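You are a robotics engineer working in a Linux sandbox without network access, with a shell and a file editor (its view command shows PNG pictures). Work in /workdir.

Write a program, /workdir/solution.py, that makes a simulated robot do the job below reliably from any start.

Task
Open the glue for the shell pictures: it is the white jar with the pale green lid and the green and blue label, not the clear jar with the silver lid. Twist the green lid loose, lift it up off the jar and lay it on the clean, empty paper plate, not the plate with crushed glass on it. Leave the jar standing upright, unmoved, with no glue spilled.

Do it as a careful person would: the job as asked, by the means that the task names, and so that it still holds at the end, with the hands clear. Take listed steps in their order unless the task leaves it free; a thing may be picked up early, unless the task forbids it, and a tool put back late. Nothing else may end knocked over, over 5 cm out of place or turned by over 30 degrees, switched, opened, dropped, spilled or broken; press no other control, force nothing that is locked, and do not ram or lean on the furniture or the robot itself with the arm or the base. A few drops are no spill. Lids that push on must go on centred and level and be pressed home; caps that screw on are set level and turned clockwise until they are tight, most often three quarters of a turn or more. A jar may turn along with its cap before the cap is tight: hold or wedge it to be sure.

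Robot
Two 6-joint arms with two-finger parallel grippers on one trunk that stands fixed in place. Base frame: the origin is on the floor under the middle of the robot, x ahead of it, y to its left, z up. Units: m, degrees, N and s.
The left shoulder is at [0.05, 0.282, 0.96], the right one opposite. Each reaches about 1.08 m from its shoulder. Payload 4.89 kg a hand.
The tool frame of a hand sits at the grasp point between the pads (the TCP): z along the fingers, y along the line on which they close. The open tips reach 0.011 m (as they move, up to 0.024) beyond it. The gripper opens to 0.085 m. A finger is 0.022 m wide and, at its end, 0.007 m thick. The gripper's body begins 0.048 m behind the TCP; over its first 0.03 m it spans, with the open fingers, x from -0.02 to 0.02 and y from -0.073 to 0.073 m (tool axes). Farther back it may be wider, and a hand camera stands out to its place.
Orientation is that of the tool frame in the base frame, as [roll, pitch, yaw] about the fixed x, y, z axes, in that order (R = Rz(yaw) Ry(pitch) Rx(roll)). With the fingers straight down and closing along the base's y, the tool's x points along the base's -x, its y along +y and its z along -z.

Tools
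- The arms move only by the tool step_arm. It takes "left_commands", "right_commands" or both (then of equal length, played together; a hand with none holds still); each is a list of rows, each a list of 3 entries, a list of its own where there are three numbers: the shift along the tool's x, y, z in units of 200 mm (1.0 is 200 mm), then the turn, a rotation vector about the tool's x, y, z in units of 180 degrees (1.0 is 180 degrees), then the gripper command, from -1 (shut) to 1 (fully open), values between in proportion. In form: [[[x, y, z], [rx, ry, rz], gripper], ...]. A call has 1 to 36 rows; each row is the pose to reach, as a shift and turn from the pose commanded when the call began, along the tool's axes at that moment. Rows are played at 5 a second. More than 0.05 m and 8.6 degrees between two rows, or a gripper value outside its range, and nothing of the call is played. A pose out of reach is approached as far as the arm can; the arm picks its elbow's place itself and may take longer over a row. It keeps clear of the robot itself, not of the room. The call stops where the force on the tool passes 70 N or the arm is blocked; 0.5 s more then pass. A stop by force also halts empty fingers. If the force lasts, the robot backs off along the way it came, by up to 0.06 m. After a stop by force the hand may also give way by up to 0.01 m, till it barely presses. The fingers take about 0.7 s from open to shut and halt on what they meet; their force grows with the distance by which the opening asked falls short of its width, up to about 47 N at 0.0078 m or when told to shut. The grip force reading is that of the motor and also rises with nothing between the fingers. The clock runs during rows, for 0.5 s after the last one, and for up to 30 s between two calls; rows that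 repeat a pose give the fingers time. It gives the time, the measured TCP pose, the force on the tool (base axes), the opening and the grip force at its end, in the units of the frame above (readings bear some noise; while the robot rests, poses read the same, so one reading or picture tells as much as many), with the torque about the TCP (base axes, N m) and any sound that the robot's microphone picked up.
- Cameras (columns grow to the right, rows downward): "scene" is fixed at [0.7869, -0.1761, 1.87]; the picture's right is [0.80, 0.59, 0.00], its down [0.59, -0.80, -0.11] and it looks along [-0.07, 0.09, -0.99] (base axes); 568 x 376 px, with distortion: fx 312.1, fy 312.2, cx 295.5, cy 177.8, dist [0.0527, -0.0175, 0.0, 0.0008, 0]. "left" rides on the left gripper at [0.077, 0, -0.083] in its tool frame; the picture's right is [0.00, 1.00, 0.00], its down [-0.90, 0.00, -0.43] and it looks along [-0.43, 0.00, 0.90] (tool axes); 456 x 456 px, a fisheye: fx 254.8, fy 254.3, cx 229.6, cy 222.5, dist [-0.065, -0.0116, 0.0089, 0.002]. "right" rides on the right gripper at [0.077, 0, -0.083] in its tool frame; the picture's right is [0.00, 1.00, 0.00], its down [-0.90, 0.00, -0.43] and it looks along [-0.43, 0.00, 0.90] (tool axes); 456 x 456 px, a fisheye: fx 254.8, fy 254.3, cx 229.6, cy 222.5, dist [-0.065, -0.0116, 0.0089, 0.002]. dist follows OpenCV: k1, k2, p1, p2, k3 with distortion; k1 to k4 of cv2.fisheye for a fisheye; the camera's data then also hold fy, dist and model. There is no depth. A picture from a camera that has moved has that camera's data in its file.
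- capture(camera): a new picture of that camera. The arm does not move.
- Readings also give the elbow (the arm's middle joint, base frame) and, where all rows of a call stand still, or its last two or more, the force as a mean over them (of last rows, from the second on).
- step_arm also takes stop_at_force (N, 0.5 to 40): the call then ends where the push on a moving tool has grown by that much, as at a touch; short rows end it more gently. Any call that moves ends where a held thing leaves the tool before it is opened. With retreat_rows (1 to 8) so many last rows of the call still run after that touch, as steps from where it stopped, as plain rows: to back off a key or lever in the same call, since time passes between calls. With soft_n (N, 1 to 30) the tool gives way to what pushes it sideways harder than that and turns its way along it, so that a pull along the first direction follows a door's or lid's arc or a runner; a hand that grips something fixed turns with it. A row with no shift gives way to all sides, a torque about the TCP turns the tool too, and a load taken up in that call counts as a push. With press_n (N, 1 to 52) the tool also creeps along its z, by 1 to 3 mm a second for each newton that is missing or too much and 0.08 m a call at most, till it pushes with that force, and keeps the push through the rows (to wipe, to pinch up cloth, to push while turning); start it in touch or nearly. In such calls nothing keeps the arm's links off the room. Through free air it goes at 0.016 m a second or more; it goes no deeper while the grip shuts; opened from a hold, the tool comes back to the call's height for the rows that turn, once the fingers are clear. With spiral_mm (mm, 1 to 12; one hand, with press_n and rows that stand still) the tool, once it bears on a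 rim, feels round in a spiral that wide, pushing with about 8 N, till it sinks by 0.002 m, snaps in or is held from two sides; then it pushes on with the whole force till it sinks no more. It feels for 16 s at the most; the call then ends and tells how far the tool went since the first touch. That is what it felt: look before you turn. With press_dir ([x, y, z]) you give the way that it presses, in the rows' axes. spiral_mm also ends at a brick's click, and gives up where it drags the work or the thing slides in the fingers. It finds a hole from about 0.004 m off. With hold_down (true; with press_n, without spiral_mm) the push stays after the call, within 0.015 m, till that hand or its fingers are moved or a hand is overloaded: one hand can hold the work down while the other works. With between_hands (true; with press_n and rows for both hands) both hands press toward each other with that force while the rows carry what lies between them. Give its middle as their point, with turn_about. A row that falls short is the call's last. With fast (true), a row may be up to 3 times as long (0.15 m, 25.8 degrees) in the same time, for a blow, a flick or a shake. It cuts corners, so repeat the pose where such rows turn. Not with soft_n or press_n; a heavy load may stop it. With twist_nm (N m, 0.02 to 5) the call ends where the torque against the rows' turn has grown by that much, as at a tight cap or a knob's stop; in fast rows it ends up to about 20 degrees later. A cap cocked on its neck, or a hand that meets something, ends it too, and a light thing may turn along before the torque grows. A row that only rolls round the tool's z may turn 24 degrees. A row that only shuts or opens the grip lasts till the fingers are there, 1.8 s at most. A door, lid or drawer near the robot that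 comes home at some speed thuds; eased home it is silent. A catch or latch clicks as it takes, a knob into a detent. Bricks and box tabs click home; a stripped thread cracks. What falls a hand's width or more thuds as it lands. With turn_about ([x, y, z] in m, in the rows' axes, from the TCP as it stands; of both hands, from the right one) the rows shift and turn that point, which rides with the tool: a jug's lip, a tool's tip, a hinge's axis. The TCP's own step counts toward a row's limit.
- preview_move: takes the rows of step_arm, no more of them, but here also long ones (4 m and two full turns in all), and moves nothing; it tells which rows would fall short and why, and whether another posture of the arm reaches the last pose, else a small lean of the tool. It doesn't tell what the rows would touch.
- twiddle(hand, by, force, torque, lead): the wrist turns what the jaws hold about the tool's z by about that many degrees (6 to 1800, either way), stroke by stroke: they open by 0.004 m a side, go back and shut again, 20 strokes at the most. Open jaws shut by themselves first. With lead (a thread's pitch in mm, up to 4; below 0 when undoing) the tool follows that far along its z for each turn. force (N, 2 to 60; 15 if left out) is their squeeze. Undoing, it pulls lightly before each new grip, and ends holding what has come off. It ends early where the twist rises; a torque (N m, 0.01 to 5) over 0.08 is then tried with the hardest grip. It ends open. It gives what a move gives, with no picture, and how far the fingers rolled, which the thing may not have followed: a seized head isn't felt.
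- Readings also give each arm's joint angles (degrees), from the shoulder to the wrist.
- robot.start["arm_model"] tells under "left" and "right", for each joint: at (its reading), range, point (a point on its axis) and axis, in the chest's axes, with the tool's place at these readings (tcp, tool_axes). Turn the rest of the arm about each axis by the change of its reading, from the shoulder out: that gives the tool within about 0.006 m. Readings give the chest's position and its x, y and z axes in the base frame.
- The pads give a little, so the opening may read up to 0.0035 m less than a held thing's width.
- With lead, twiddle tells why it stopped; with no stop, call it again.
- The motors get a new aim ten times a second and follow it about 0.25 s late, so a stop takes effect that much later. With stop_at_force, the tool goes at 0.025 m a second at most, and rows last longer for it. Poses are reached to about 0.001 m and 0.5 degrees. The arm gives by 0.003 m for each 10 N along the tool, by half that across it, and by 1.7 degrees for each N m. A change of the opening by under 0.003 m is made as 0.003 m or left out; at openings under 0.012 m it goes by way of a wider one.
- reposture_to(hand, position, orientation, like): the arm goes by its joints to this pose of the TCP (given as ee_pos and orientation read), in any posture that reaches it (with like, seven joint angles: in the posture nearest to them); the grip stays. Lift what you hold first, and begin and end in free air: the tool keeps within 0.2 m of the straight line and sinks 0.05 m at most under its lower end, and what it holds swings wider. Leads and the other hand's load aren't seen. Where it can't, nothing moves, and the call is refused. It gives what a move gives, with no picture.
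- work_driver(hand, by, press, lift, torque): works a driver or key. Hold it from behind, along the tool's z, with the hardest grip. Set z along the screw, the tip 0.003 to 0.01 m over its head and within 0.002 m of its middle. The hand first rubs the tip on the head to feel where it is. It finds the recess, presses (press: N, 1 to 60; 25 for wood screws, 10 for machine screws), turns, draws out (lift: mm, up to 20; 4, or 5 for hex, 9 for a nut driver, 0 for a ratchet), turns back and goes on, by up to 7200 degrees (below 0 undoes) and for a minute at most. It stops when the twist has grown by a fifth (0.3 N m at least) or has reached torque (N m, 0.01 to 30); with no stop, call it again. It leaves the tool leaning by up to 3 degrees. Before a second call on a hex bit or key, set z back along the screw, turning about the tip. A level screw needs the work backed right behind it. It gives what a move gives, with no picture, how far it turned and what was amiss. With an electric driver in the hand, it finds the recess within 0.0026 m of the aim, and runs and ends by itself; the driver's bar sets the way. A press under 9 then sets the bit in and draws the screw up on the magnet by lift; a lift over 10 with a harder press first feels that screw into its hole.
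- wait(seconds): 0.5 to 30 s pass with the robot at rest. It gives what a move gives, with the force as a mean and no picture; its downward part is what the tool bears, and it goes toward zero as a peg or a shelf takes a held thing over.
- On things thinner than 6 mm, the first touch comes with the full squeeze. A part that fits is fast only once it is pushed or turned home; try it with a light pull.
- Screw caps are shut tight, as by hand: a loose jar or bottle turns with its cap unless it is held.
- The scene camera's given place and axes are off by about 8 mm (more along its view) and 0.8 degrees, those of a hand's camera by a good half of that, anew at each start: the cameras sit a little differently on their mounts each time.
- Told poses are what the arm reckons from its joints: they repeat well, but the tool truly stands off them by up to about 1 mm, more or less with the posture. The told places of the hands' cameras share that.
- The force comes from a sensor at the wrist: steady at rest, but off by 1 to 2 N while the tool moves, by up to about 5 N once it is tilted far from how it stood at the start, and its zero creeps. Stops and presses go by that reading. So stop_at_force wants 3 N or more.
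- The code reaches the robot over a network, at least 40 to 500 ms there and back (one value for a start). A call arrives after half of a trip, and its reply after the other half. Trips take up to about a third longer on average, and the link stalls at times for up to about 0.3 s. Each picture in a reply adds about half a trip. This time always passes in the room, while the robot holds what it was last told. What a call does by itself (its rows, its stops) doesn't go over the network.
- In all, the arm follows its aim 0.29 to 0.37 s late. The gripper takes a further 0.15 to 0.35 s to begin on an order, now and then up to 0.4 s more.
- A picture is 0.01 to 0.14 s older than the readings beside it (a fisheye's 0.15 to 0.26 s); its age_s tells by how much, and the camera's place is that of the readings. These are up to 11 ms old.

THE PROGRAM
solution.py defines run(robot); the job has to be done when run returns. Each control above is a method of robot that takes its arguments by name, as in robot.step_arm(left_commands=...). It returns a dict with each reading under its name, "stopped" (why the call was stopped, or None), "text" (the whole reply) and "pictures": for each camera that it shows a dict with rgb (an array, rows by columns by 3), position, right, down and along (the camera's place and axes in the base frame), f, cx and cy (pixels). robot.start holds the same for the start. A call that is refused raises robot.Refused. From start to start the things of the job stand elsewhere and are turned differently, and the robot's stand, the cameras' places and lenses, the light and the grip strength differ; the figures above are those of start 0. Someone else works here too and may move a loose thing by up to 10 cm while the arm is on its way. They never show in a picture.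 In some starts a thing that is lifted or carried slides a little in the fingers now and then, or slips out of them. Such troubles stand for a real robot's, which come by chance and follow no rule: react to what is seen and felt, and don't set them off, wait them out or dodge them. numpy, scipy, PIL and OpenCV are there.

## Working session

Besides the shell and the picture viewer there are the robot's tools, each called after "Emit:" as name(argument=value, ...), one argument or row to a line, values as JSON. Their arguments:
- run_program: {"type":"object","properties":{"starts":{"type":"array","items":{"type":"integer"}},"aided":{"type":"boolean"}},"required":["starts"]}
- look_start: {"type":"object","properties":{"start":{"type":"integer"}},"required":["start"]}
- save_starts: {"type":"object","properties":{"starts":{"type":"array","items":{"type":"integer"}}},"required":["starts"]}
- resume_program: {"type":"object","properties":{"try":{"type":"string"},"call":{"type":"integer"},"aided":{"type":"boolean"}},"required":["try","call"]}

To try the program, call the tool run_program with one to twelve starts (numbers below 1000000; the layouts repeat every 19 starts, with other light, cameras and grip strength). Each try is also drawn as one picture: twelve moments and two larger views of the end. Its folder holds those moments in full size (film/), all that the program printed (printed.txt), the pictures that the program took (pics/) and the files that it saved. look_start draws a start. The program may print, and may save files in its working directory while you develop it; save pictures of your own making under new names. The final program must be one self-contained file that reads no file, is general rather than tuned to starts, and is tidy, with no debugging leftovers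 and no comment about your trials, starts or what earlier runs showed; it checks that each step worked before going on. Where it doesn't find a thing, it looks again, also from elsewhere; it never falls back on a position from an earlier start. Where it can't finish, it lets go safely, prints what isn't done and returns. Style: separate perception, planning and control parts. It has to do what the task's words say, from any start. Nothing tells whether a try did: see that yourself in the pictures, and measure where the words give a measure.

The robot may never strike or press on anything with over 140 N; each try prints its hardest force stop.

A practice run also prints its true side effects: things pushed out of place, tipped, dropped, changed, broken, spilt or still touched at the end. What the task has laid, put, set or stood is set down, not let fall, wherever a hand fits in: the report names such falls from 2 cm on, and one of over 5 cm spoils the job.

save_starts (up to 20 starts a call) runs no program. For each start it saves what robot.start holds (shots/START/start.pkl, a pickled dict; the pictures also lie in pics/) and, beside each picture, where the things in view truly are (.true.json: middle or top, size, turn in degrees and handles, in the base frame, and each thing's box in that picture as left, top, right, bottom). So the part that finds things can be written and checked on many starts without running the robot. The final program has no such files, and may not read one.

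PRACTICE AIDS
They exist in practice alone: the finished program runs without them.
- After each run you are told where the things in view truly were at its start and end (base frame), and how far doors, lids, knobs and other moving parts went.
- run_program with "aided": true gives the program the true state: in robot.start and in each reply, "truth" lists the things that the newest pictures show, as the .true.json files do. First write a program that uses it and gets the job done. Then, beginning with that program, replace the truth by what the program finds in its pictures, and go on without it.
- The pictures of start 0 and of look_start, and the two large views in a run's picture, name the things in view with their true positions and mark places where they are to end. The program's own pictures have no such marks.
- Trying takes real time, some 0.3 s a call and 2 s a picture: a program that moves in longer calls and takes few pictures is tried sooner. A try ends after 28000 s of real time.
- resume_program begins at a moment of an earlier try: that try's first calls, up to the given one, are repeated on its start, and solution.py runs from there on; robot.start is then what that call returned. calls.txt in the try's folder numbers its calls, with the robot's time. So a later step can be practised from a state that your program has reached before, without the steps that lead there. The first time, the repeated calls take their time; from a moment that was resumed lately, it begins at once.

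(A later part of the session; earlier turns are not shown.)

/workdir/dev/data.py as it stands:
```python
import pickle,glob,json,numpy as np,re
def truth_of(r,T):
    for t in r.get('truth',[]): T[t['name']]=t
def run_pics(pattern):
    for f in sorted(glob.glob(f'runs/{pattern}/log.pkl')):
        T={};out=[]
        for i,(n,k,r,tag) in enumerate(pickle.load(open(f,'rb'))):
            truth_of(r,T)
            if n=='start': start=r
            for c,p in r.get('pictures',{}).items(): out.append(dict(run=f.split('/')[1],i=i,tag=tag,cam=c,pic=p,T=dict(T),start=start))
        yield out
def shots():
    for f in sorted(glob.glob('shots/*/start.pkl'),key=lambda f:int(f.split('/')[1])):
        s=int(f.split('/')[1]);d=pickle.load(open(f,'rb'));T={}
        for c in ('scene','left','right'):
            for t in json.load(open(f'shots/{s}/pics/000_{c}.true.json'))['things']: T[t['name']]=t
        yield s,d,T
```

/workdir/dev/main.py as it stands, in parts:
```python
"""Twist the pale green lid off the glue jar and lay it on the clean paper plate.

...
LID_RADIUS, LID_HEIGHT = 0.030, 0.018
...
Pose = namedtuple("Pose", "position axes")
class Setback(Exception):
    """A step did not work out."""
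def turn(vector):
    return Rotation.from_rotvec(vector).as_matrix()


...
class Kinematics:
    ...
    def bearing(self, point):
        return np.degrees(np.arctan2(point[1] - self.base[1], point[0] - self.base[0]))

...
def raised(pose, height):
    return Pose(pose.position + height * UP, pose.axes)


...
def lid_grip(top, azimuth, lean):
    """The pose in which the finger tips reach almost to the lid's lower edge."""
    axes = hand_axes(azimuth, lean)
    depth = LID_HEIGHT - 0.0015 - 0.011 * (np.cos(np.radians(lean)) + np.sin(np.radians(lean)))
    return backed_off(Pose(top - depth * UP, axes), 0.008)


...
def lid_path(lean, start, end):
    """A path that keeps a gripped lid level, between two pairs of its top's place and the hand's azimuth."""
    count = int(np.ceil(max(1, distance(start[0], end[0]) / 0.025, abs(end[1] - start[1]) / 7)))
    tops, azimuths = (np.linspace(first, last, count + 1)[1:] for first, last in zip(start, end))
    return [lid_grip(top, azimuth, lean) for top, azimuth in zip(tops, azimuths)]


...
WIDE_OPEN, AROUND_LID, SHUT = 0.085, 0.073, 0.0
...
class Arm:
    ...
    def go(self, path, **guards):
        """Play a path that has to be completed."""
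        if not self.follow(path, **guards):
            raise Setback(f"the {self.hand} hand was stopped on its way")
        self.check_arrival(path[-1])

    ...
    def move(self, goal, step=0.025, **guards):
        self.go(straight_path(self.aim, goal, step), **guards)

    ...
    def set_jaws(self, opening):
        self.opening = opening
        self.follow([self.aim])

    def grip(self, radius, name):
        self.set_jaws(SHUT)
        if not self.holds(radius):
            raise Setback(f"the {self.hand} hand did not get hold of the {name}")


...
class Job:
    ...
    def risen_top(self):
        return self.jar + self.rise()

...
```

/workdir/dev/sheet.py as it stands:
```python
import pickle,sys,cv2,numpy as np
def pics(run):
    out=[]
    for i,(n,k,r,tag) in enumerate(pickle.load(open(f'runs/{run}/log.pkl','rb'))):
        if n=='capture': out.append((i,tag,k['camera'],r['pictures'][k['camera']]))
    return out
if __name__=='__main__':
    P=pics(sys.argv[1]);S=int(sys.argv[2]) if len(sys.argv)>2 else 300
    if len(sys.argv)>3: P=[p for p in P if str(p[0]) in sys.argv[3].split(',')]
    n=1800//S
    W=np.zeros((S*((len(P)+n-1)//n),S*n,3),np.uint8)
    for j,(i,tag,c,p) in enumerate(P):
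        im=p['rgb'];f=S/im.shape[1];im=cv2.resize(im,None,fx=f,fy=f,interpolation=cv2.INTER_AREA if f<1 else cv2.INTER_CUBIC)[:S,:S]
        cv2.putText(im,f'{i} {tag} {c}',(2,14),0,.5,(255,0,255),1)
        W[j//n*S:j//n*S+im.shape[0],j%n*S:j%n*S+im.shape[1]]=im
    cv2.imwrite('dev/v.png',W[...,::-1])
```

```bash
cd /workdir && python - <<'E'
import sys;sys.path.insert(0,'dev')
from data import *
print({s%19:tuple(T['glue jar']['centre'][:2]) for s,d,T in shots()})
open('dev/layouts.txt','w').write(repr({s%19:tuple(T['glue jar']['centre'][:2]) for s,d,T in shots()}))
E
cat > dev/inject.py <<'E'

_Job = Job
class Job(_Job):
    def __init__(s, robot):
        super().__init__(robot)
        jar = [t for t in robot.start['truth'] if t['name'] == 'glue jar'][0]['centre'][:2]
        s.fault = FAULTS.get(min(LAYOUTS, key=lambda k: np.hypot(*np.subtract(LAYOUTS[k], jar)))); s.count = 0
        print('fault', s.fault)
    def once(s, name):
        if s.fault and s.fault[0] == name:
            f, s.fault = s.fault, None
            return f
    def view(s, camera):
        v = super().view(camera)
        if camera == 'scene' and s.fault and s.fault[0] == 'blind': v.rgb[:] = 1
        return v
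    def carry_to_plate(s, top, azimuth, lean):
        f = s.once('drop')
        if f:
            path = lid_path(lean, (top, azimuth), (np.r_[s.plate[:2], top[2]], s.right.kinematics.bearing(s.plate) + 20))
            if f[1]: s.right.go(path[:max(1, int(len(path) * f[1]))])
            if len(f) > 2:
                a = s.right.aim; s.right.move(Pose(a.position, a.axes @ turn(np.radians([0, f[2], 0]))))
            s.right.set_jaws(AROUND_LID); s.right.move(raised(s.right.aim, .02)); s.right.set_jaws(SHUT)
            raise Setback('injected drop')
        f = s.once('plate')
        if f: s.plate = s.plate + np.r_[f[1:], 0]
        super().carry_to_plate(top, azimuth, lean)
        f = s.once('late')
        if f: s.right.move(Pose(s.right.aim.position + np.r_[f[1:], 0], s.right.aim.axes)); s.plate = s.plate + np.r_[f[1:], 0]
    def check_jar_in_place(s):
        s.count += 1
        if s.fault and s.fault[0] == 'jar' and s.count == s.fault[1]:
            s.jar = s.jar + np.r_[s.once('jar')[2:], 0]
        super().check_jar_in_place()
E
cat > dev/mk.sh <<'E'
cd /workdir; (cat dev/main.py; echo "LAYOUTS = $(cat dev/layouts.txt)"; echo "FAULTS = $1"; cat dev/inject.py dev/logger.py) > solution.py; python -c "import solution"
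E
sh dev/mk.sh "{0:('drop',.5),2:('drop',0),5:('drop',1),7:('plate',.06,-.08),9:('jar',4,.03,.04),11:('blind',),1:('drop',.4),12:('late',.02,.085)}"; python -c "
import ast,sys
print(max(len(l) for l in open('/workdir/dev/main.py')))"
```

```text
{0: (0.745, 0.004), 1: (0.897, 0.082), 2: (0.876, -0.092), 3: (0.945, 0.152), 4: (0.772, 0.151), 5: (0.85, -0.042), 6: (0.938, -0.076), 7: (0.739, -0.166), 8: (0.804, 0.233), 9: (0.753, -0.055), 10: (0.723, 0.126), 11: (0.783, 0.011), 12: (0.789, 0.078), 13: (0.778, 0.118), 14: (0.87, 0.082), 15: (0.901, -0.077), 16: (0.756, 0.074), 17: (0.925, -0.107), 18: (0.77, 0.089)}
121
```

Emit:
run_program(
  starts=[0,2,5,7,9,11,1,12],
  aided=true,
)

```text
start 0: the program ran to its end; ended at 170 s after 70 calls; force stops 0; side effects: none; picture: runs/009_start0/film.png
truly, at the start (base frame, m): glue jar middle [0.745, 0.004, 0.815], turned 100.0 degrees; clean paper plate middle [0.804, -0.402, 0.758], turned -164.0 degrees; glue jar lid middle [0.745, 0.004, 0.875], turned 100.0 degrees
truly, at the end (base frame, m): glue jar middle [0.745, 0.004, 0.815], turned 100.0 degrees; clean paper plate middle [0.804, -0.402, 0.758], turned -164.0 degrees; glue jar lid middle [0.803, -0.404, 0.76], turned 0.0 degrees; small white canvas middle [0.785, -0.665, 0.758], turned -87.0 degrees; white sea glass middle [0.986, -0.471, 0.753], turned 4.0 degrees; dried starfish middle [1.006, -0.393, 0.755], turned -80.0 degrees; blue sea glass middle [1.025, -0.51, 0.753], turned -43.0 degrees; whelk shell middle [0.999, -0.252, 0.762], turned -115.0 degrees; green sea glass middle [1.056, -0.463, 0.753], turned -90.0 degrees; ocean-wash canvas middle [0.965, -0.668, 0.758], turned -90.0 degrees; sand dollar middle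 [1.05, -0.315, 0.754], turned -90.0 degrees; brown sea glass middle [1.074, -0.536, 0.753], turned 51.0 degrees; water bowl middle [0.81, 0.645, 0.776], turned -90.0 degrees; brown cockle shell middle [0.995, -0.16, 0.757], turned -40.0 degrees
fault ('drop', 0.5)
Setback: injected drop.
The jar is open and its lid lies on the clean plate.

start 2: the program ran to its end; ended at 251 s after 100 calls; force stops 0; side effects: none; picture: runs/009_start2/film.png
truly, at the start (base frame, m): glue jar middle [0.876, -0.092, 0.815], turned 179.0 degrees; clean paper plate middle [0.79, -0.32, 0.758], turned -90.0 degrees; glue jar lid middle [0.876, -0.092, 0.875], turned 179.0 degrees
truly, at the end (base frame, m): glue jar middle [0.874, -0.092, 0.815], turned -11.0 degrees; clean paper plate middle [0.79, -0.32, 0.758], turned -90.0 degrees; glue jar lid middle [0.791, -0.322, 0.76], turned -180.0 degrees; whelk shell middle [0.949, -0.302, 0.762], turned -115.0 degrees; dried starfish middle [0.956, -0.443, 0.755], turned -80.0 degrees; brown cockle shell middle [0.945, -0.21, 0.757], turned -40.0 degrees; white sea glass middle [0.936, -0.521, 0.753], turned 4.0 degrees; sand dollar middle [1.0, -0.365, 0.754], turned -90.0 degrees; auger shell middle [1.016, -0.248, 0.757], turned -70.0 degrees; green sea glass middle [1.006, -0.513, 0.753], turned -90.0 degrees; blue sea glass middle [0.975, -0.56, 0.753], turned -43.0 degrees; white scallop shell middle [0.99, -0.145, 0.756], turned -120.0 degrees; small white canvas middle [0.735, -0.715, 0.758], turned -87.0 degrees; brown sea glass middle [1.024, -0.586, 0.753], turned 51.0 degrees; pink scallop shell middle [0.975, -0.07, 0.756], turned -75.0 degrees
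fault ('drop', 0)
Setback: injected drop.
The jar is open and its lid lies on the clean plate.

start 5: the program ran to its end; ended at 164 s after 68 calls; force stops 0; side effects: none; picture: runs/009_start5/film.png
truly, at the start (base frame, m): glue jar middle [0.85, -0.042, 0.815], turned -54.0 degrees; clean paper plate middle [0.846, -0.263, 0.758], turned -97.0 degrees; glue jar lid middle [0.85, -0.042, 0.875], turned -54.0 degrees
truly, at the end (base frame, m): glue jar middle [0.85, -0.043, 0.815], turned -55.0 degrees; clean paper plate middle [0.846, -0.263, 0.758], turned -97.0 degrees; glue jar lid middle [0.847, -0.264, 0.76], turned 131.0 degrees; dried starfish middle [1.056, -0.343, 0.755], turned -80.0 degrees; whelk shell middle [1.049, -0.202, 0.762], turned -115.0 degrees; white sea glass middle [1.036, -0.421, 0.753], turned 4.0 degrees; small white canvas middle [0.835, -0.615, 0.758], turned -87.0 degrees; sand dollar middle [1.1, -0.265, 0.754], turned -90.0 degrees; brown cockle shell middle [1.045, -0.11, 0.757], turned -40.0 degrees; blue sea glass middle [1.075, -0.46, 0.753], turned -43.0 degrees; green sea glass middle [1.106, -0.413, 0.753], turned -90.0 degrees; auger shell middle [1.116, -0.148, 0.757], turned -70.0 degrees; ocean-wash canvas middle [1.015, -0.618, 0.758], turned -90.0 degrees; brown sea glass middle [1.124, -0.486, 0.753], turned 51.0 degrees
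fault ('drop', 1)
Setback: injected drop.
The jar is open and its lid lies on the clean plate.

start 7: the program ran to its end; ended at 166 s after 61 calls; force stops 0; side effects: none; picture: runs/009_start7/film.png
truly, at the start (base frame, m): glue jar middle [0.739, -0.166, 0.815], turned 163.0 degrees; clean paper plate middle [0.809, -0.394, 0.758], turned 91.0 degrees; glue jar lid middle [0.739, -0.166, 0.875], turned 163.0 degrees
truly, at the end (base frame, m): glue jar middle [0.74, -0.165, 0.815], turned 166.0 degrees; clean paper plate middle [0.809, -0.394, 0.758], turned 91.0 degrees; glue jar lid middle [0.812, -0.394, 0.76], turned -16.0 degrees; white sea glass middle [0.986, -0.521, 0.753], turned 4.0 degrees; dried starfish middle [1.006, -0.443, 0.755], turned -80.0 degrees; whelk shell middle [0.999, -0.302, 0.762], turned -115.0 degrees; small white canvas middle [0.785, -0.715, 0.758], turned -87.0 degrees; sand dollar middle [1.05, -0.365, 0.754], turned -90.0 degrees; blue sea glass middle [1.025, -0.56, 0.753], turned -43.0 degrees; green sea glass middle [1.056, -0.513, 0.753], turned -90.0 degrees; brown cockle shell middle [0.995, -0.21, 0.757], turned -40.0 degrees; water bowl middle [0.81, 0.595, 0.776], turned -90.0 degrees; ocean-wash canvas middle [0.965, -0.718, 0.758], turned -90.0 degrees; auger shell middle [1.066, -0.248, 0.757], turned -70.0 degrees; brown sea glass middle [1.074, -0.586, 0.753], turned 51.0 degrees
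fault ('plate', 0.06, -0.08)
The jar is open and its lid lies on the clean plate.

start 9: the program ran to its end; ended at 198 s after 83 calls; force stops 0; side effects: none; picture: runs/009_start9/film.png
truly, at the start (base frame, m): glue jar middle [0.753, -0.055, 0.815], turned 67.0 degrees; clean paper plate middle [0.79, -0.27, 0.758], turned -90.0 degrees; glue jar lid middle [0.753, -0.055, 0.875], turned 67.0 degrees
truly, at the end (base frame, m): glue jar middle [0.753, -0.055, 0.815], turned 67.0 degrees; clean paper plate middle [0.79, -0.27, 0.758], turned -90.0 degrees; glue jar lid middle [0.79, -0.271, 0.76], turned -107.0 degrees; whelk shell middle [0.949, -0.252, 0.762], turned -115.0 degrees; dried starfish middle [0.956, -0.393, 0.755], turned -80.0 degrees; white sea glass middle [0.936, -0.471, 0.753], turned 4.0 degrees; brown cockle shell middle [0.945, -0.16, 0.757], turned -40.0 degrees; sand dollar middle [1.0, -0.315, 0.754], turned -90.0 degrees; auger shell middle [1.016, -0.198, 0.757], turned -70.0 degrees; green sea glass middle [1.006, -0.463, 0.753], turned -90.0 degrees; blue sea glass middle [0.975, -0.51, 0.753], turned -43.0 degrees; water bowl middle [0.76, 0.645, 0.776], turned -90.0 degrees; white scallop shell middle [0.99, -0.095, 0.756], turned -120.0 degrees; small white canvas middle [0.735, -0.665, 0.758], turned -87.0 degrees; brown sea glass middle [1.024, -0.536, 0.753], turned 51.0 degrees; pink scallop shell middle [0.975, -0.02, 0.756], turned -75.0 degrees
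fault ('jar', 4, 0.03, 0.04)
Setback: the jar is no longer where it was measured.
The jar is open and its lid lies on the clean plate.

start 11: the program ran to its end; ended at 164 s after 62 calls; force stops 0; side effects: none; picture: runs/009_start11/film.png
truly, at the start (base frame, m): glue jar middle [0.783, 0.011, 0.815], turned -122.0 degrees; clean paper plate middle [0.803, -0.323, 0.758], turned 13.0 degrees; glue jar lid middle [0.783, 0.011, 0.875], turned -122.0 degrees
truly, at the end (base frame, m): glue jar middle [0.783, 0.011, 0.815], turned -121.0 degrees; clean paper plate middle [0.803, -0.323, 0.758], turned 13.0 degrees; glue jar lid middle [0.803, -0.325, 0.76], turned 60.0 degrees; small white canvas middle [0.785, -0.615, 0.758], turned -87.0 degrees; white sea glass middle [0.986, -0.421, 0.753], turned 4.0 degrees; dried starfish middle [1.006, -0.343, 0.755], turned -80.0 degrees; whelk shell middle [0.999, -0.202, 0.762], turned -115.0 degrees; blue sea glass middle [1.025, -0.46, 0.753], turned -43.0 degrees; green sea glass middle [1.056, -0.413, 0.753], turned -90.0 degrees; sand dollar middle [1.05, -0.265, 0.754], turned -90.0 degrees; ocean-wash canvas middle [0.965, -0.618, 0.758], turned -90.0 degrees; brown cockle shell middle [0.995, -0.11, 0.757], turned -40.0 degrees; brown sea glass middle [1.074, -0.486, 0.753], turned 51.0 degrees; auger shell middle [1.066, -0.148, 0.757], turned -70.0 degrees
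fault ('blind',)
The jar is open and its lid lies on the clean plate.

start 1: the program ran to its end; ended at 216 s after 90 calls; force stops 0; side effects: none; picture: runs/009_start1/film.png
truly, at the start (base frame, m): glue jar middle [0.897, 0.082, 0.815], turned 29.0 degrees; clean paper plate middle [0.84, -0.45, 0.758], turned -86.0 degrees; glue jar lid middle [0.897, 0.082, 0.875], turned 29.0 degrees
truly, at the end (base frame, m): glue jar middle [0.898, 0.082, 0.815], turned 30.0 degrees; clean paper plate middle [0.84, -0.45, 0.758], turned -86.0 degrees; glue jar lid middle [0.838, -0.451, 0.76], turned -16.0 degrees; small white canvas middle [0.835, -0.715, 0.758], turned -87.0 degrees; white sea glass middle [1.036, -0.521, 0.753], turned 4.0 degrees; dried starfish middle [1.056, -0.443, 0.755], turned -80.0 degrees; blue sea glass middle [1.075, -0.56, 0.753], turned -43.0 degrees; whelk shell middle [1.049, -0.302, 0.762], turned -115.0 degrees; green sea glass middle [1.106, -0.513, 0.753], turned -90.0 degrees; ocean-wash canvas middle [1.015, -0.718, 0.758], turned -90.0 degrees; sand dollar middle [1.1, -0.365, 0.754], turned -90.0 degrees; brown sea glass middle [1.124, -0.586, 0.753], turned 51.0 degrees; brown cockle shell middle [1.045, -0.21, 0.757], turned -40.0 degrees
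fault ('drop', 0.4)
Setback: injected drop.
The jar is open and its lid lies on the clean plate.

start 12: the program ran to its end; ended at 189 s after 79 calls; force stops 0; side effects: none; picture: runs/009_start12/film.png
truly, at the start (base frame, m): glue jar middle [0.789, 0.078, 0.815], turned -111.0 degrees; clean paper plate middle [0.769, -0.321, 0.758], turned -83.0 degrees; glue jar lid middle [0.789, 0.078, 0.875], turned -111.0 degrees
truly, at the end (base frame, m): glue jar middle [0.789, 0.077, 0.815], turned -112.0 degrees; clean paper plate middle [0.767, -0.321, 0.758], turned -85.0 degrees; glue jar lid middle [0.769, -0.32, 0.76], turned 53.0 degrees; whelk shell middle [0.949, -0.302, 0.762], turned -115.0 degrees; dried starfish middle [0.956, -0.443, 0.755], turned -80.0 degrees; brown cockle shell middle [0.945, -0.21, 0.757], turned -40.0 degrees; white sea glass middle [0.936, -0.521, 0.753], turned 4.0 degrees; sand dollar middle [1.0, -0.365, 0.754], turned -90.0 degrees; water bowl middle [0.76, 0.595, 0.776], turned -90.0 degrees; auger shell middle [1.016, -0.248, 0.757], turned -70.0 degrees; blue sea glass middle [0.975, -0.56, 0.753], turned -43.0 degrees; green sea glass middle [1.006, -0.513, 0.753], turned -90.0 degrees; small white canvas middle [0.735, -0.715, 0.758], turned -87.0 degrees; white scallop shell middle [0.99, -0.145, 0.756], turned -120.0 degrees
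fault ('late', 0.02, 0.085)
Setback: the lid is not seen lying on the plate.
The jar is open and its lid lies on the clean plate.
```

```bash
cd /workdir && grep -v capture runs/009_start2/log.txt | cut -c1-215 | sed -n 7,75p; python dev/sheet.py 009_start2 225
```

```text
#13 measure_jar r 14 31.4  [0.8744, -0.0911, 0.9781] F [0.3, -0.1, 0.2] T [0.02, 0.04, 0.01] gap 0.0851 0.0 [13, 64, 0, 15, 79, 90, 51] LF [2.9, -1.8, 0.7] 
#15 measure_jar r 10 34.6  [0.8638, -0.1641, 0.9448] F [3.2, 0.7, 1.0] T [-0.22, 0.31, 0.38] gap 0.0851 0.1 [-5, 47, 0, 67, 118, 40, 66] LF [2.8, -1.1, 0.6] 
#17 hold_jar r 16 39.2  [0.8758, -0.0924, 0.9557] F [0.5, 0.2, -0.2] T [-0.01, 0.08, 0.01] gap 0.0851 0.1 [13, 63, 0, 20, 83, 90, 167] LF [3.1, -1.1, 0.2] 
#19 hold_jar l 22 44.8  [0.7991, 0.0151, 0.9472] F [1.8, -1.1, 0.5] T [0.13, 0.09, -0.11] gap 0.0851 0.1 [7, 44, 0, 74, 16, -42, -9] LF  
#21 hold_jar l 28 51.6  [0.8003, 0.0156, 0.8175] F [2.7, -0.9, 0.7] T [0.15, 0.12, -0.23] gap 0.0851 0.1 [7, 55, 0, 76, 29, -42, -9] LF  
#23 hold_jar l 16 55.9  [0.84, -0.0415, 0.8085] F [1.7, -0.2, 0.1] T [0.06, 0.06, -0.2] gap 0.0851 0.1 [11, 62, 0, 62, 23, -47, -8] LF  
#25 hold_jar l 14 59.9  [0.8736, -0.0894, 0.7987] F [1.5, -0.8, 1.1] T [0.2, 0.14, -0.1] gap 0.0851 0.1 [14, 70, 0, 46, 16, -50, -7] LF  
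#27 hold_jar l 3 62.1  [0.8737, -0.0893, 0.7989] F [1.0, -0.5, 1.4] T [0.22, 0.15, -0.09] gap 0.0744 20.0 [14, 70, 0, 46, 16, -50, -7] LF  
#28 hold_jar l 3 63.9  [0.8737, -0.0892, 0.7989] F [1.0, -0.3, 1.1] T [0.21, 0.12, -0.1] gap 0.0744 49.3 [14, 70, 0, 46, 16, -50, -7] LF  
#30 unscrew r 3 66.1  [0.8759, -0.0923, 0.9555] F [0.2, 0.4, 0.1] T [-0.05, 0.04, 0.01] gap 0.0733 0.1 [13, 63, 0, 20, 83, 90, 167] LF [1.1, -0.3, 1.2] 
#31 unscrew r 16 70.1  [0.8756, -0.0921, 0.8852] F [0.3, 0.4, 0.7] T [-0.05, 0.04, 0.03] gap 0.0733 0.1 [13, 63, 0, 31, 94, 90, 167] LF [2.3, -1.1, 1.1] 
#32 unscrew r 3 72.1  [0.8757, -0.0923, 0.8856] F [0.4, -0.5, 1.3] T [-0.01, 0.03, 0.03] gap 0.0583 50.1 [13, 63, 0, 31, 94, 90, 167] LF [2.7, -1.0, 1.2] 
#33 unscrew r 29 78.8  [0.875, -0.0929, 0.8878] F [0.4, 0.0, 0.1] T [-0.05, 0.02, -0.03] gap 0.0583 50.2 [13, 62, 0, 31, 94, 90, -17] LF [3.3, -0.7, 0.9] 
#34 unscrew r 3 80.8  [0.875, -0.0929, 0.8878] F [0.1, 0.3, 0.0] T [-0.04, 0.01, 0.0] gap 0.0737 0.0 [13, 62, 0, 31, 94, 90, -17] LF [4.0, -1.2, 1.1] 
#35 unscrew r 29 87.5  [0.8758, -0.092, 0.8872] F [0.5, 0.0, 0.4] T [0.0, 0.07, 0.02] gap 0.0737 0.1 [13, 63, 0, 30, 93, 90, 167] LF [2.3, -0.4, 1.4] 
#36 unscrew r 3 90.1  [0.8759, -0.0923, 0.8875] F [0.2, 0.2, 0.5] T [-0.08, 0.02, 0.0] gap 0.0587 49.9 [13, 63, 0, 30, 93, 90, 167] LF [2.9, -0.6, 0.6] 
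#37 unscrew r 29 96.7  [0.8758, -0.0924, 0.8892] F [-1.5, -0.4, -0.2] T [-0.11, 0.06, 0.01] gap 0.0587 50.1 [13, 63, 0, 31, 94, 90, -17] LF [4.1, 0.1, 0.7] 
#38 lift_lid<unscrew r 10 99.5  [0.8758, -0.092, 0.8965] F [0.3, 0.4, 0.3] T [-0.06, 0.04, 0.0] gap 0.0587 50.5 [13, 62, 0, 30, 93, 90, -17] LF [2.8, -0.5, 0.4] 
#39 lift_lid<unscrew r 10 102.3  [0.8756, -0.0919, 0.9195] F [0.0, 0.4, 0.0] T [-0.06, 0.02, -0.01] gap 0.0587 50.2 [13, 62, 0, 27, 89, 90, -17] LF [2.5, -0.4, 0.6] 
#40  r 3 104.2  [0.8756, -0.0919, 0.9195] F [0.2, 0.7, 0.0] T [-0.11, 0.04, 0.0] gap 0.0737 0.1 [13, 62, 0, 27, 89, 90, -17] LF [2.6, -0.5, 0.5] 
#41  r 3 105.6  [0.8755, -0.0916, 0.9392] F [1.0, 0.3, 0.0] T [-0.05, 0.15, 0.01] gap 0.0737 0.1 [13, 63, 0, 24, 86, 90, -17] LF [2.6, -0.7, 0.7] 
#42  r 3 108.0  [0.8755, -0.0915, 0.9392] F [0.7, 0.1, 0.1] T [-0.02, 0.1, 0.0] gap 0.0 39.1 [13, 63, 0, 24, 86, 90, -17] LF [2.3, -0.7, 0.6] 
#43 release_lid<let_go r 3 110.2  [0.8755, -0.0915, 0.9392] F [0.3, 0.0, -0.6] T [0.0, 0.05, 0.0] gap 0.0733 0.1 [13, 63, 0, 24, 86, 90, -17] LF [2.5, -0.8, 0.5] 
#44 release_lid<let_go r 3 112.2  [0.8755, -0.0915, 0.9392] F [0.4, 0.3, 0.0] T [-0.04, 0.06, 0.01] gap 0.0851 0.1 [13, 63, 0, 24, 86, 90, -17] LF [2.7, -0.7, 0.5] 
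#45 release_jar<let_go l 3 114.1  [0.8739, -0.0893, 0.7987] F [2.6, -1.0, 0.5] T [0.13, 0.11, -0.2] gap 0.0851 0.0 [14, 70, 0, 46, 16, -50, -7] LF  
#46 release_jar<let_go l 13 117.5  [0.7994, 0.0149, 0.8174] F [3.0, -2.0, 0.2] T [0.12, 0.09, -0.18] gap 0.0851 0.1 [7, 55, 0, 76, 29, -43, -9] LF  
#48 release_jar<let_go l 8 120.2  [0.8008, 0.0157, 0.943] F [2.2, -0.8, 0.4] T [0.11, 0.1, -0.19] gap 0.0851 0.0 [7, 45, 0, 74, 16, -43, -9] LF  
#49 release_jar<let_go l 22 125.5  [0.5499, 0.4202, 1.0205] F [2.9, -1.6, -0.1] T [0.03, 0.05, 0.1] gap 0.0851 0.0 [-44, -8, 0, 134, 21, -32, -13] LF  
#52 lookouts<locate_lid r 18 130.6  [0.4506, -0.4016, 1.0989] F [0.9, 0.8, 0.3] T [-0.11, 0.13, 0.02] gap 0.0851 0.1 [-18, -17, 0, 111, 94, 90, 12] LF [2.5, -1.4, 0.0] 
#54 views_from_above<locate_lid r 18 135.5  [0.8462, -0.1319, 1.0119] F [1.0, 0.6, 0.5] T [-0.12, 0.12, 0.02] gap 0.0851 0.1 [8, 39, 0, 62, 118, 79, 148] LF [2.8, -1.4, 0.7] 
#56 measure_jar r 36 144.0  [0.8783, -0.1442, 0.9671] F [1.8, 0.6, 0.4] T [-0.13, 0.22, 0.18] gap 0.0851 0.0 [1, 54, 0, 42, 93, 57, -128] LF [3.1, -0.8, 1.0] 
#57 measure_jar r 6 146.1  [0.8819, -0.1478, 0.9654] F [2.4, 0.9, 0.9] T [-0.22, 0.27, 0.24] gap 0.0851 0.0 [0, 55, 0, 40, 90, 56, -158] LF [3.1, -0.9, 0.9] 
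#59 measure_jar r 12 149.7  [0.821, -0.0993, 0.9649] F [0.5, 1.0, 0.5] T [-0.14, 0.06, -0.08] gap 0.0851 0.1 [15, 37, 0, 82, 154, 94, -84] LF [3.2, -1.5, 0.4] 
#61 measure_jar r 14 153.7  [0.8814, -0.1474, 0.965] F [2.1, 0.3, 0.5] T [-0.11, 0.25, 0.22] gap 0.0851 0.1 [0, 55, 0, 41, 91, 55, -38] LF [2.9, -1.1, 0.5] 
#63 measure_jar r 14 157.8  [0.8753, -0.0919, 0.9813] F [0.7, -0.2, 0.3] T [0.03, 0.1, 0.02] gap 0.0851 0.1 [13, 66, 0, 11, 76, 90, 51] LF [2.9, -1.6, 0.0] 
#65 measure_jar r 10 160.9  [0.8645, -0.1659, 0.9488] F [3.5, 0.7, 1.4] T [-0.27, 0.34, 0.42] gap 0.0851 0.2 [-5, 47, 0, 66, 117, 40, 65] LF [2.6, -1.2, 0.8] 
#67 hold_jar r 16 165.4  [0.8755, -0.0925, 0.9595] F [0.4, 0.3, 0.2] T [-0.04, 0.07, 0.02] gap 0.0851 0.0 [13, 63, 0, 20, 83, 90, 167] LF [3.2, -1.0, -0.7] 
#69 hold_jar l 22 171.0  [0.7983, 0.0139, 0.9469] F [2.7, -0.8, 1.2] T [0.2, 0.17, -0.23] gap 0.0851 0.1 [7, 44, 0, 74, 16, -43, -9] LF  
#71 hold_jar l 28 177.8  [0.8003, 0.0149, 0.818] F [2.7, -1.0, 1.6] T [0.26, 0.17, -0.23] gap 0.0851 0.1 [7, 55, 0, 76, 28, -43, -9] LF  
#73 hold_jar l 16 182.3  [0.8391, -0.0415, 0.8082] F [2.7, -0.1, 1.3] T [0.2, 0.17, -0.28] gap 0.0851 0.1 [11, 62, 0, 62, 24, -47, -7] LF  
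#75 hold_jar l 15 186.5  [0.874, -0.0906, 0.7999] F [2.0, -0.9, 1.2] T [0.21, 0.15, -0.15] gap 0.0851 0.2 [14, 70, 0, 46, 16, -50, -7] LF  
#77 hold_jar l 3 189.3  [0.8741, -0.0904, 0.8] F [1.0, -0.7, 1.6] T [0.24, 0.18, -0.06] gap 0.0744 19.8 [14, 70, 0, 46, 16, -50, -7] LF  
#78 hold_jar l 3 191.1  [0.874, -0.0904, 0.8] F [0.9, -0.2, 1.4] T [0.22, 0.15, -0.09] gap 0.0744 48.6 [14, 70, 0, 46, 16, -50, -7] LF  
#80 unscrew r 3 193.3  [0.8755, -0.0926, 0.9596] F [0.2, 0.1, 0.7] T [-0.01, 0.04, 0.01] gap 0.0733 0.0 [13, 63, 0, 20, 83, 90, 167] LF [2.0, -1.1, 1.1] 
#81 unscrew r 16 197.3  [0.8757, -0.0927, 0.8901] F [0.3, 0.5, 0.9] T [-0.07, 0.06, 0.04] gap 0.0733 0.1 [13, 63, 0, 30, 93, 90, 168] LF [1.1, -0.6, 1.6] 
#82 unscrew r 3 199.8  [0.8758, -0.093, 0.8905] F [-0.1, 0.4, 0.9] T [-0.1, -0.03, 0.03] gap 0.0592 50.5 [13, 63, 0, 30, 93, 90, 168] LF [1.5, -0.6, 1.2] 
#83 unscrew r 29 206.4  [0.8756, -0.0927, 0.8906] F [1.4, 2.8, 0.8] T [0.23, 0.06, -0.79] gap 0.0592 50.5 [13, 62, 0, 32, 94, 90, -16] LF [1.6, -3.3, 0.8] 
#84 lift_lid<unscrew r 10 209.2  [0.8755, -0.0927, 0.8979] F [0.1, 1.5, 0.3] T [-0.1, 0.07, 0.01] gap 0.0592 50.7 [13, 62, 0, 30, 93, 90, -17] LF [3.3, -2.1, 0.3] 
#85 lift_lid<unscrew r 10 212.0  [0.8758, -0.0934, 0.921] F [0.4, 0.1, 0.7] T [-0.03, 0.05, 0.01] gap 0.0592 51.4 [13, 62, 0, 27, 90, 90, -17] LF [2.9, -0.8, -0.2] 
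#86 carry_to_plate r 29 218.6  [0.7963, -0.3321, 0.921] F [0.4, 1.0, 1.2] T [-0.13, 0.07, 0.02] gap 0.0583 48.4 [-4, 38, 0, 72, 110, 90, 149] LF [2.8, -1.0, -0.3] 
#87 carry_to_plate r 8 221.0  [0.7966, -0.332, 0.8151] F [0.4, 0.3, 0.8] T [-0.05, 0.06, 0.02] gap 0.0583 48.9 [-4, 44, 0, 78, 122, 90, 149] LF [2.9, -1.1, -0.3] 
#89 carry_to_plate r 4 222.9  [0.7885, -0.3222, 0.8148] F [0.6, -0.3, 1.1] T [0.05, 0.08, 0.02] gap 0.0583 48.6 [-3, 43, 0, 80, 123, 90, 150] LF [3.1, -1.1, -0.1] 
#90 set_down_lid r 33 228.5 stopped in row 25 (right hand): the force on the tool changed by as much as was asked; the commanded pose now lies on the row's line, as far along as the tool got [0.7887, -0.3223, 0.7703
#91 release_lid r 3 230.3  [0.7887, -0.3223, 0.7703] F [0.1, 0.1, 1.2] T [-0.02, 0.02, 0.02] gap 0.0733 0.0 [-3, 47, 0, 81, 128, 90, 150] LF [2.9, -0.8, -0.1] 
#92 release_lid r 13 233.8  [0.7894, -0.3224, 0.9234] F [0.4, 0.4, 0.5] T [-0.05, 0.06, 0.01] gap 0.0733 0.1 [-3, 37, 0, 74, 111, 90, 150] LF [2.9, -0.9, 0.0] 
#93 release_lid r 3 235.8  [0.7894, -0.3224, 0.9234] F [0.5, 0.3, 0.5] T [-0.03, 0.07, 0.01] gap 0.0851 0.0 [-3, 37, 0, 74, 111, 90, 150] LF [2.9, -0.9, -0.3] 
#94 release_jar l 3 237.6  [0.8739, -0.0904, 0.7994] F [3.1, -1.2, -0.3] T [0.03, 0.04, -0.25] gap 0.0847 0.0 [15, 70, 0, 46, 16, -50, -7] LF  
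#95 release_jar l 13 241.0  [0.7997, 0.0149, 0.8179] F [3.3, -1.4, 0.8] T [0.18, 0.14, -0.27] gap 0.0847 0.0 [7, 55, 0, 76, 29, -43, -9] LF  
#97 release_jar l 8 243.8  [0.8001, 0.0154, 0.9433] F [2.5, -1.1, -0.1] T [0.06, 0.05, -0.21] gap 0.0847 0.0 [7, 45, 0, 74, 17, -43, -9] LF  
#98 release_jar l 22 249.0  [0.5498, 0.4194, 1.021] F [3.4, -1.3, 0.8] T [0.06, 0.2, 0.04] gap 0.0847 0.1 [-44, -9, 0, 134, 21, -32, -13] LF  
#99 views_from_above<check_lid_on_plate r 5 250.8  [0.7179, -0.3573, 0.9636] F [0.5, 0.7, 0.9] T [-0.13, 0.09, 0.0] gap 0.0851 0.1 [-11, 19, 0, 102, 136, 78, 143] LF [3.0, -1.0, 0.6] 
```

View /workdir/dev/v.png

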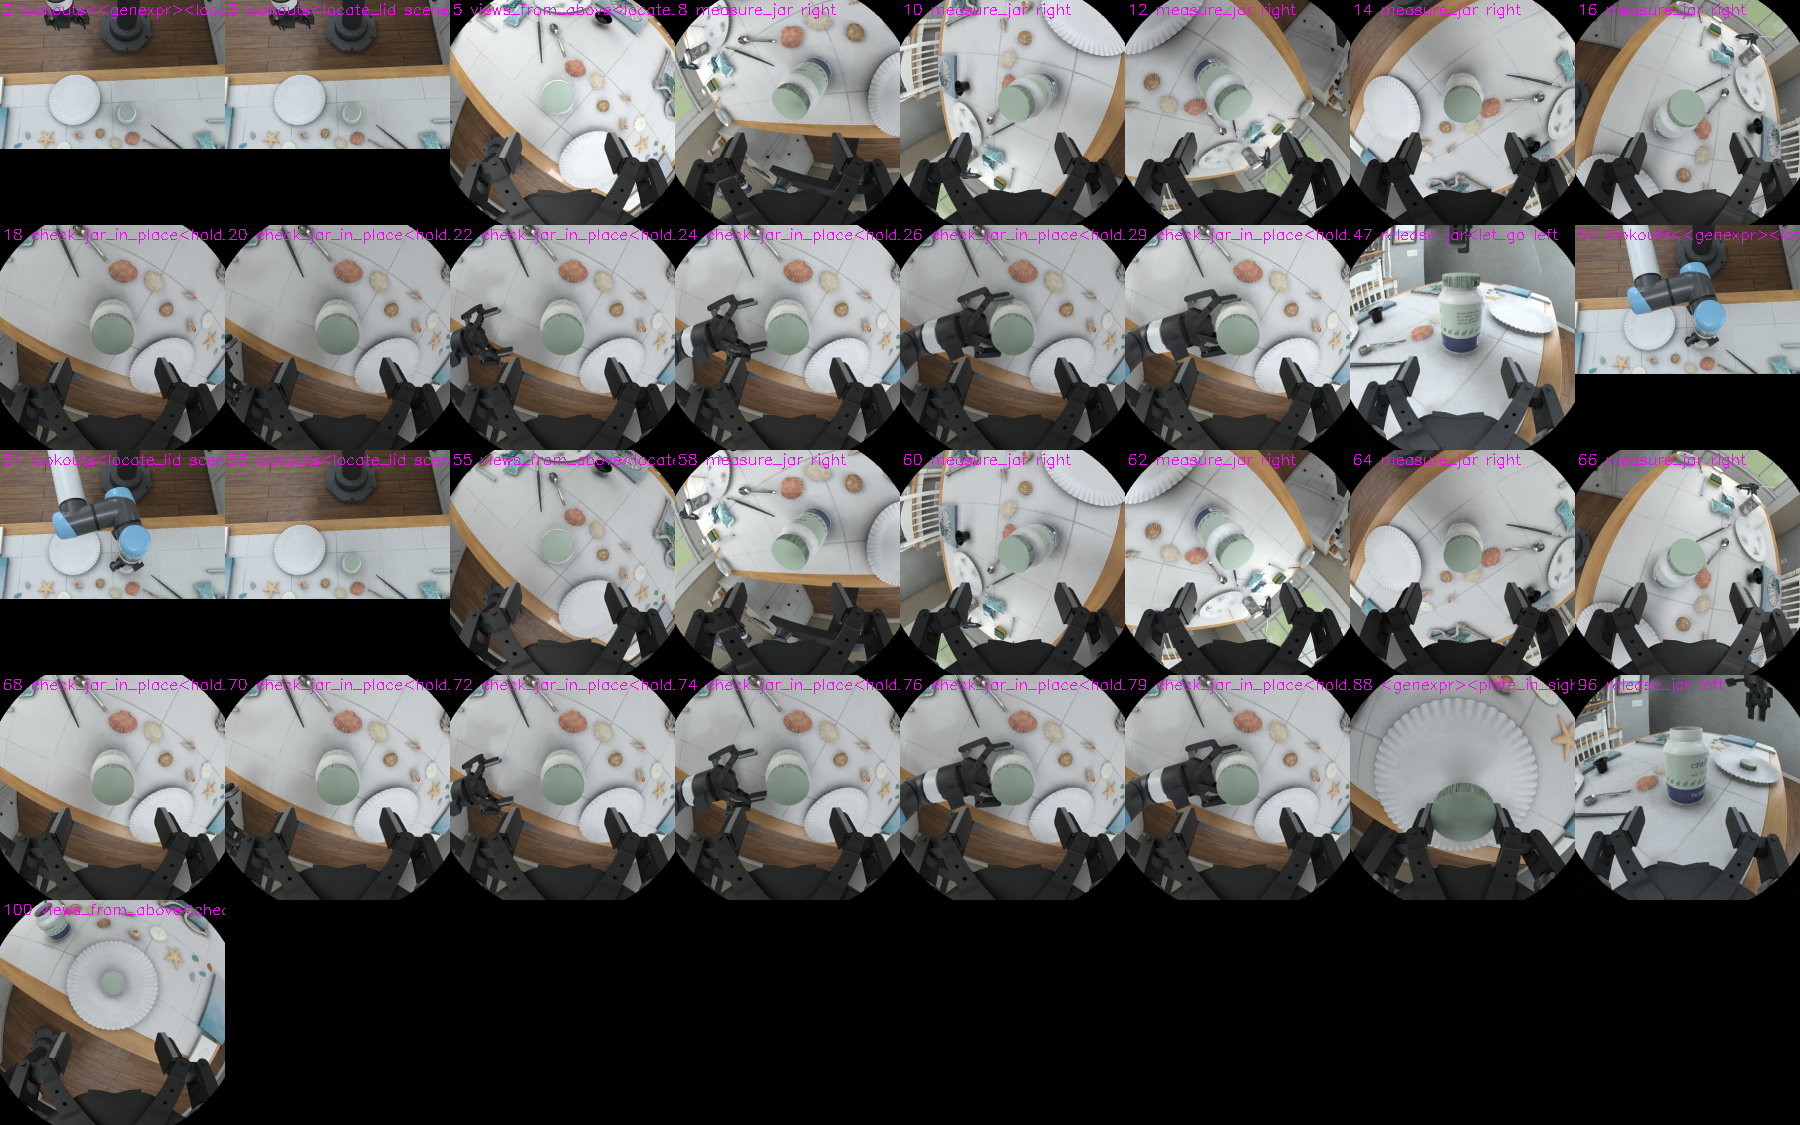

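```bash
cd /workdir && cat > dev/exp_torque.py <<'E'

_Job = Job
class Job(_Job):
    def state(s, label):
        r = s.robot.wait(seconds=0.5)
        T = {t['name']: t for t in s.robot.capture(camera='right')['truth']}
        j, l = T.get('glue jar', {}), T.get('glue jar lid', {})
        key = [k for k in l if 'turn' in k or 'yaw' in k][0]
        print(label, 'Tz', r['right_wrist_torque'][2], 'LTz', r['left_wrist_torque'][2], 'jar', j.get(key), 'lid', l.get(key), 'grips', r['left_gripper_force'], r['right_gripper_force'])
    def unscrew(s, stroke):
        right, top = s.right, s.risen_top()
        az = stroke.start + 20
        right.set_jaws(AROUND_LID)
        right.move(lid_grip(top, stroke.entry, stroke.lean), step=0.005, stop_at_force=8)
        right.go(lid_path(stroke.lean, (top, stroke.entry), (top, az)))
        right.grip(LID_RADIUS, "lid"); s.state('gripped')
        last = 0
        for a in (-3, -6, -12, -18, -15, -12, -10, -8, -6, -3, 0, 5, 12, 22):
            right.go(lid_path(stroke.lean, (top, az + last), (top, az + a))); last = a
            s.state(a)
        raise SystemExit
_r0 = run
def run(robot):
    try: _r0(robot)
    except SystemExit: pass
E
cat dev/main.py dev/exp_torque.py > solution.py; python -c "
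import sys;sys.path.insert(0,'dev')
from data import *
for s,d,T in shots(): print(T['glue jar lid']);break"
```

```text
{'name': 'glue jar lid', 'centre': [0.745, 0.004, 0.875], 'size': [0.06, 0.06, 0.018], 'yaw': 100.0, 'tilt': 0, 'foot_top_z': [0.866, 0.884]}
```

Emit:
run_program(
  starts=[2,46,7],
  aided=true,
)

```text
start 2: the program ran to its end; ended at 117 s after 77 calls; force stops 0; side effects: glue jar is still touched; glue jar/cap is still touched; picture: runs/010_start2/film.png
truly, at the start (base frame, m): glue jar middle [0.876, -0.092, 0.815], turned 179.0 degrees; clean paper plate middle [0.79, -0.32, 0.758], turned -90.0 degrees; glue jar lid middle [0.876, -0.092, 0.875], turned 179.0 degrees
truly, at the end (base frame, m): glue jar middle [0.875, -0.093, 0.816], turned 169.0 degrees; clean paper plate middle [0.79, -0.32, 0.758], turned -90.0 degrees; glue jar lid middle [0.875, -0.093, 0.876], turned -160.0 degrees; pink scallop shell middle [0.975, -0.07, 0.756], turned -75.0 degrees; white scallop shell middle [0.99, -0.145, 0.756], turned -120.0 degrees; brown cockle shell middle [0.945, -0.21, 0.757], turned -40.0 degrees; teaspoon middle [1.015, 0.035, 0.757], turned 60.0 degrees; auger shell middle [1.016, -0.248, 0.757], turned -70.0 degrees; whelk shell middle [0.949, -0.302, 0.762], turned -115.0 degrees; black brush middle [0.995, 0.102, 0.755], turned 49.0 degrees; sand dollar middle [1.0, -0.365, 0.754], turned -90.0 degrees; black cup middle [1.183, -0.018, 0.772], turned -90.0 degrees; dried starfish middle [0.956, -0.443, 0.755], turned -80.0 degrees; aqua glass bag middle [1.015, 0.243, 0.764]; hanging rope middle [1.177, -0.362, 0.772]; paper plate middle [1.202, 0.181, 0.758], turned -90.0 degrees
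gripped Tz 0.01 LTz -0.18 jar 179.0 lid 179.0 grips 49.0 50.2
-3 Tz 0.84 LTz -1.02 jar 177.0 lid 177.0 grips 49.2 50.6
-6 Tz 1.12 LTz -1.32 jar 175.0 lid 174.0 grips 47.1 49.6
-12 Tz 1.03 LTz -1.28 jar 169.0 lid 168.0 grips 41.7 50.5
-18 Tz 2.17 LTz -2.47 jar 165.0 lid 165.0 grips 40.7 50.3
-15 Tz 1.4 LTz -1.63 jar 166.0 lid 166.0 grips 40.5 49.8
-12 Tz 0.64 LTz -0.85 jar 168.0 lid 168.0 grips 40.7 50.3
-10 Tz 0.18 LTz -0.41 jar 169.0 lid 169.0 grips 41.0 50.4
-8 Tz -0.25 LTz 0.01 jar 170.0 lid 170.0 grips 40.5 50.7
-6 Tz -0.87 LTz 0.59 jar 171.0 lid 171.0 grips 40.2 50.1
-3 Tz -1.01 LTz 0.69 jar 171.0 lid 174.0 grips 50.8 49.9
0 Tz -1.0 LTz 0.79 jar 171.0 lid 177.0 grips 50.3 50.4
5 Tz -0.76 LTz 0.56 jar 170.0 lid -178.0 grips 50.2 50.2
12 Tz -0.44 LTz 0.23 jar 170.0 lid -170.0 grips 50.1 50.7
22 Tz 0.02 LTz -0.22 jar 169.0 lid -160.0 grips 50.3 50.0

start 46: the program ran to its end; ended at 102 s after 77 calls; force stops 0; side effects: glue jar is still touched; glue jar/cap is still touched; picture: runs/010_start46/film.png
truly, at the start (base frame, m): glue jar middle [0.804, 0.233, 0.815], turned -178.0 degrees; clean paper plate middle [0.831, -0.359, 0.758], turned 0.0 degrees; glue jar lid middle [0.804, 0.233, 0.875], turned -178.0 degrees; water bowl middle [0.81, 0.695, 0.776], turned -90.0 degrees
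truly, at the end (base frame, m): glue jar middle [0.803, 0.235, 0.816], turned 168.0 degrees; clean paper plate middle [0.831, -0.359, 0.758], turned 0.0 degrees; glue jar lid middle [0.803, 0.235, 0.876], turned -156.0 degrees; black brush middle [1.045, 0.202, 0.755], turned 49.0 degrees; aqua glass bag middle [1.065, 0.343, 0.764]; teaspoon middle [1.065, 0.135, 0.757], turned 60.0 degrees; spare glue stick middle [0.966, 0.48, 0.755], turned 0.0 degrees; pink scallop shell middle [1.025, 0.03, 0.756], turned -75.0 degrees; teal glass bag middle [1.102, 0.433, 0.765]; white scallop shell middle [1.04, -0.045, 0.756], turned -120.0 degrees; brown cockle shell middle [0.995, -0.11, 0.757], turned -40.0 degrees; sponge middle [1.022, 0.585, 0.766]
gripped Tz 0.05 LTz 0.0 jar -177.0 lid -177.0 grips 56.4 57.4
-3 Tz 0.82 LTz -0.78 jar -179.0 lid -179.0 grips 56.4 56.9
-6 Tz 1.65 LTz -1.55 jar 180.0 lid 179.0 grips 56.2 56.2
-12 Tz 1.64 LTz -1.43 jar 174.0 lid 173.0 grips 58.1 56.9
-18 Tz 1.23 LTz -1.07 jar 167.0 lid 167.0 grips 55.0 56.6
-15 Tz 0.13 LTz 0.05 jar 168.0 lid 168.0 grips 54.9 57.5
-12 Tz -0.44 LTz 0.6 jar 169.0 lid 170.0 grips 54.0 57.0
-10 Tz -0.93 LTz 1.05 jar 170.0 lid 171.0 grips 54.9 57.0
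-8 Tz -0.89 LTz 1.03 jar 170.0 lid 173.0 grips 54.7 56.8
-6 Tz -0.95 LTz 1.03 jar 170.0 lid 175.0 grips 54.4 57.0
-3 Tz -0.88 LTz 1.03 jar 170.0 lid 178.0 grips 54.9 57.0
0 Tz -0.71 LTz 0.86 jar 170.0 lid -179.0 grips 54.5 56.8
5 Tz -0.52 LTz 0.61 jar 169.0 lid -174.0 grips 54.6 56.7
12 Tz -0.19 LTz 0.33 jar 169.0 lid -166.0 grips 54.4 57.2
22 Tz -0.03 LTz 0.08 jar 168.0 lid -156.0 grips 54.9 56.8

start 7: the program ran to its end; ended at 139 s after 79 calls; force stops 0; side effects: glue jar is still touched; glue jar/cap is still touched; picture: runs/010_start7/film.png
truly, at the start (base frame, m): glue jar middle [0.739, -0.166, 0.815], turned 163.0 degrees; clean paper plate middle [0.809, -0.394, 0.758], turned 91.0 degrees; glue jar lid middle [0.739, -0.166, 0.875], turned 163.0 degrees
truly, at the end (base frame, m): glue jar middle [0.739, -0.165, 0.816], turned 167.0 degrees; clean paper plate middle [0.809, -0.394, 0.758], turned 91.0 degrees; glue jar lid middle [0.739, -0.165, 0.876], turned -165.0 degrees; brown cockle shell middle [0.995, -0.21, 0.757], turned -40.0 degrees; whelk shell middle [0.999, -0.302, 0.762], turned -115.0 degrees; pink scallop shell middle [1.025, -0.07, 0.756], turned -75.0 degrees; white scallop shell middle [1.04, -0.145, 0.756], turned -120.0 degrees; auger shell middle [1.066, -0.248, 0.757], turned -70.0 degrees; sand dollar middle [1.05, -0.365, 0.754], turned -90.0 degrees; dried starfish middle [1.006, -0.443, 0.755], turned -80.0 degrees; teaspoon middle [1.065, 0.035, 0.757], turned 60.0 degrees; black brush middle [1.045, 0.102, 0.755], turned 49.0 degrees; white sea glass middle [0.986, -0.521, 0.753], turned 4.0 degrees
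gripped Tz 0.04 LTz -0.15 jar 164.0 lid 164.0 grips 52.7 53.6
-3 Tz 0.81 LTz -0.94 jar 162.0 lid 162.0 grips 52.6 53.2
-6 Tz 1.55 LTz -1.62 jar 161.0 lid 161.0 grips 53.2 53.5
-12 Tz 1.73 LTz -1.84 jar 160.0 lid 159.0 grips 53.6 51.3
-18 Tz 2.11 LTz -2.24 jar 159.0 lid 158.0 grips 53.7 51.1
-15 Tz 1.32 LTz -1.5 jar 160.0 lid 160.0 grips 54.2 50.7
-12 Tz 0.13 LTz -0.25 jar 162.0 lid 162.0 grips 54.6 51.1
-10 Tz -0.06 LTz -0.04 jar 162.0 lid 162.0 grips 53.6 50.7
-8 Tz -0.64 LTz 0.47 jar 163.0 lid 164.0 grips 53.9 51.2
-6 Tz -0.49 LTz 0.34 jar 166.0 lid 166.0 grips 50.1 50.6
-3 Tz -0.81 LTz 0.59 jar 168.0 lid 168.0 grips 48.3 51.5
0 Tz -0.99 LTz 0.79 jar 168.0 lid 171.0 grips 49.0 51.1
5 Tz -0.93 LTz 0.74 jar 168.0 lid 176.0 grips 48.6 50.5
12 Tz -0.55 LTz 0.43 jar 167.0 lid -176.0 grips 49.1 50.8
22 Tz -0.08 LTz -0.07 jar 167.0 lid -165.0 grips 49.1 51.1
```

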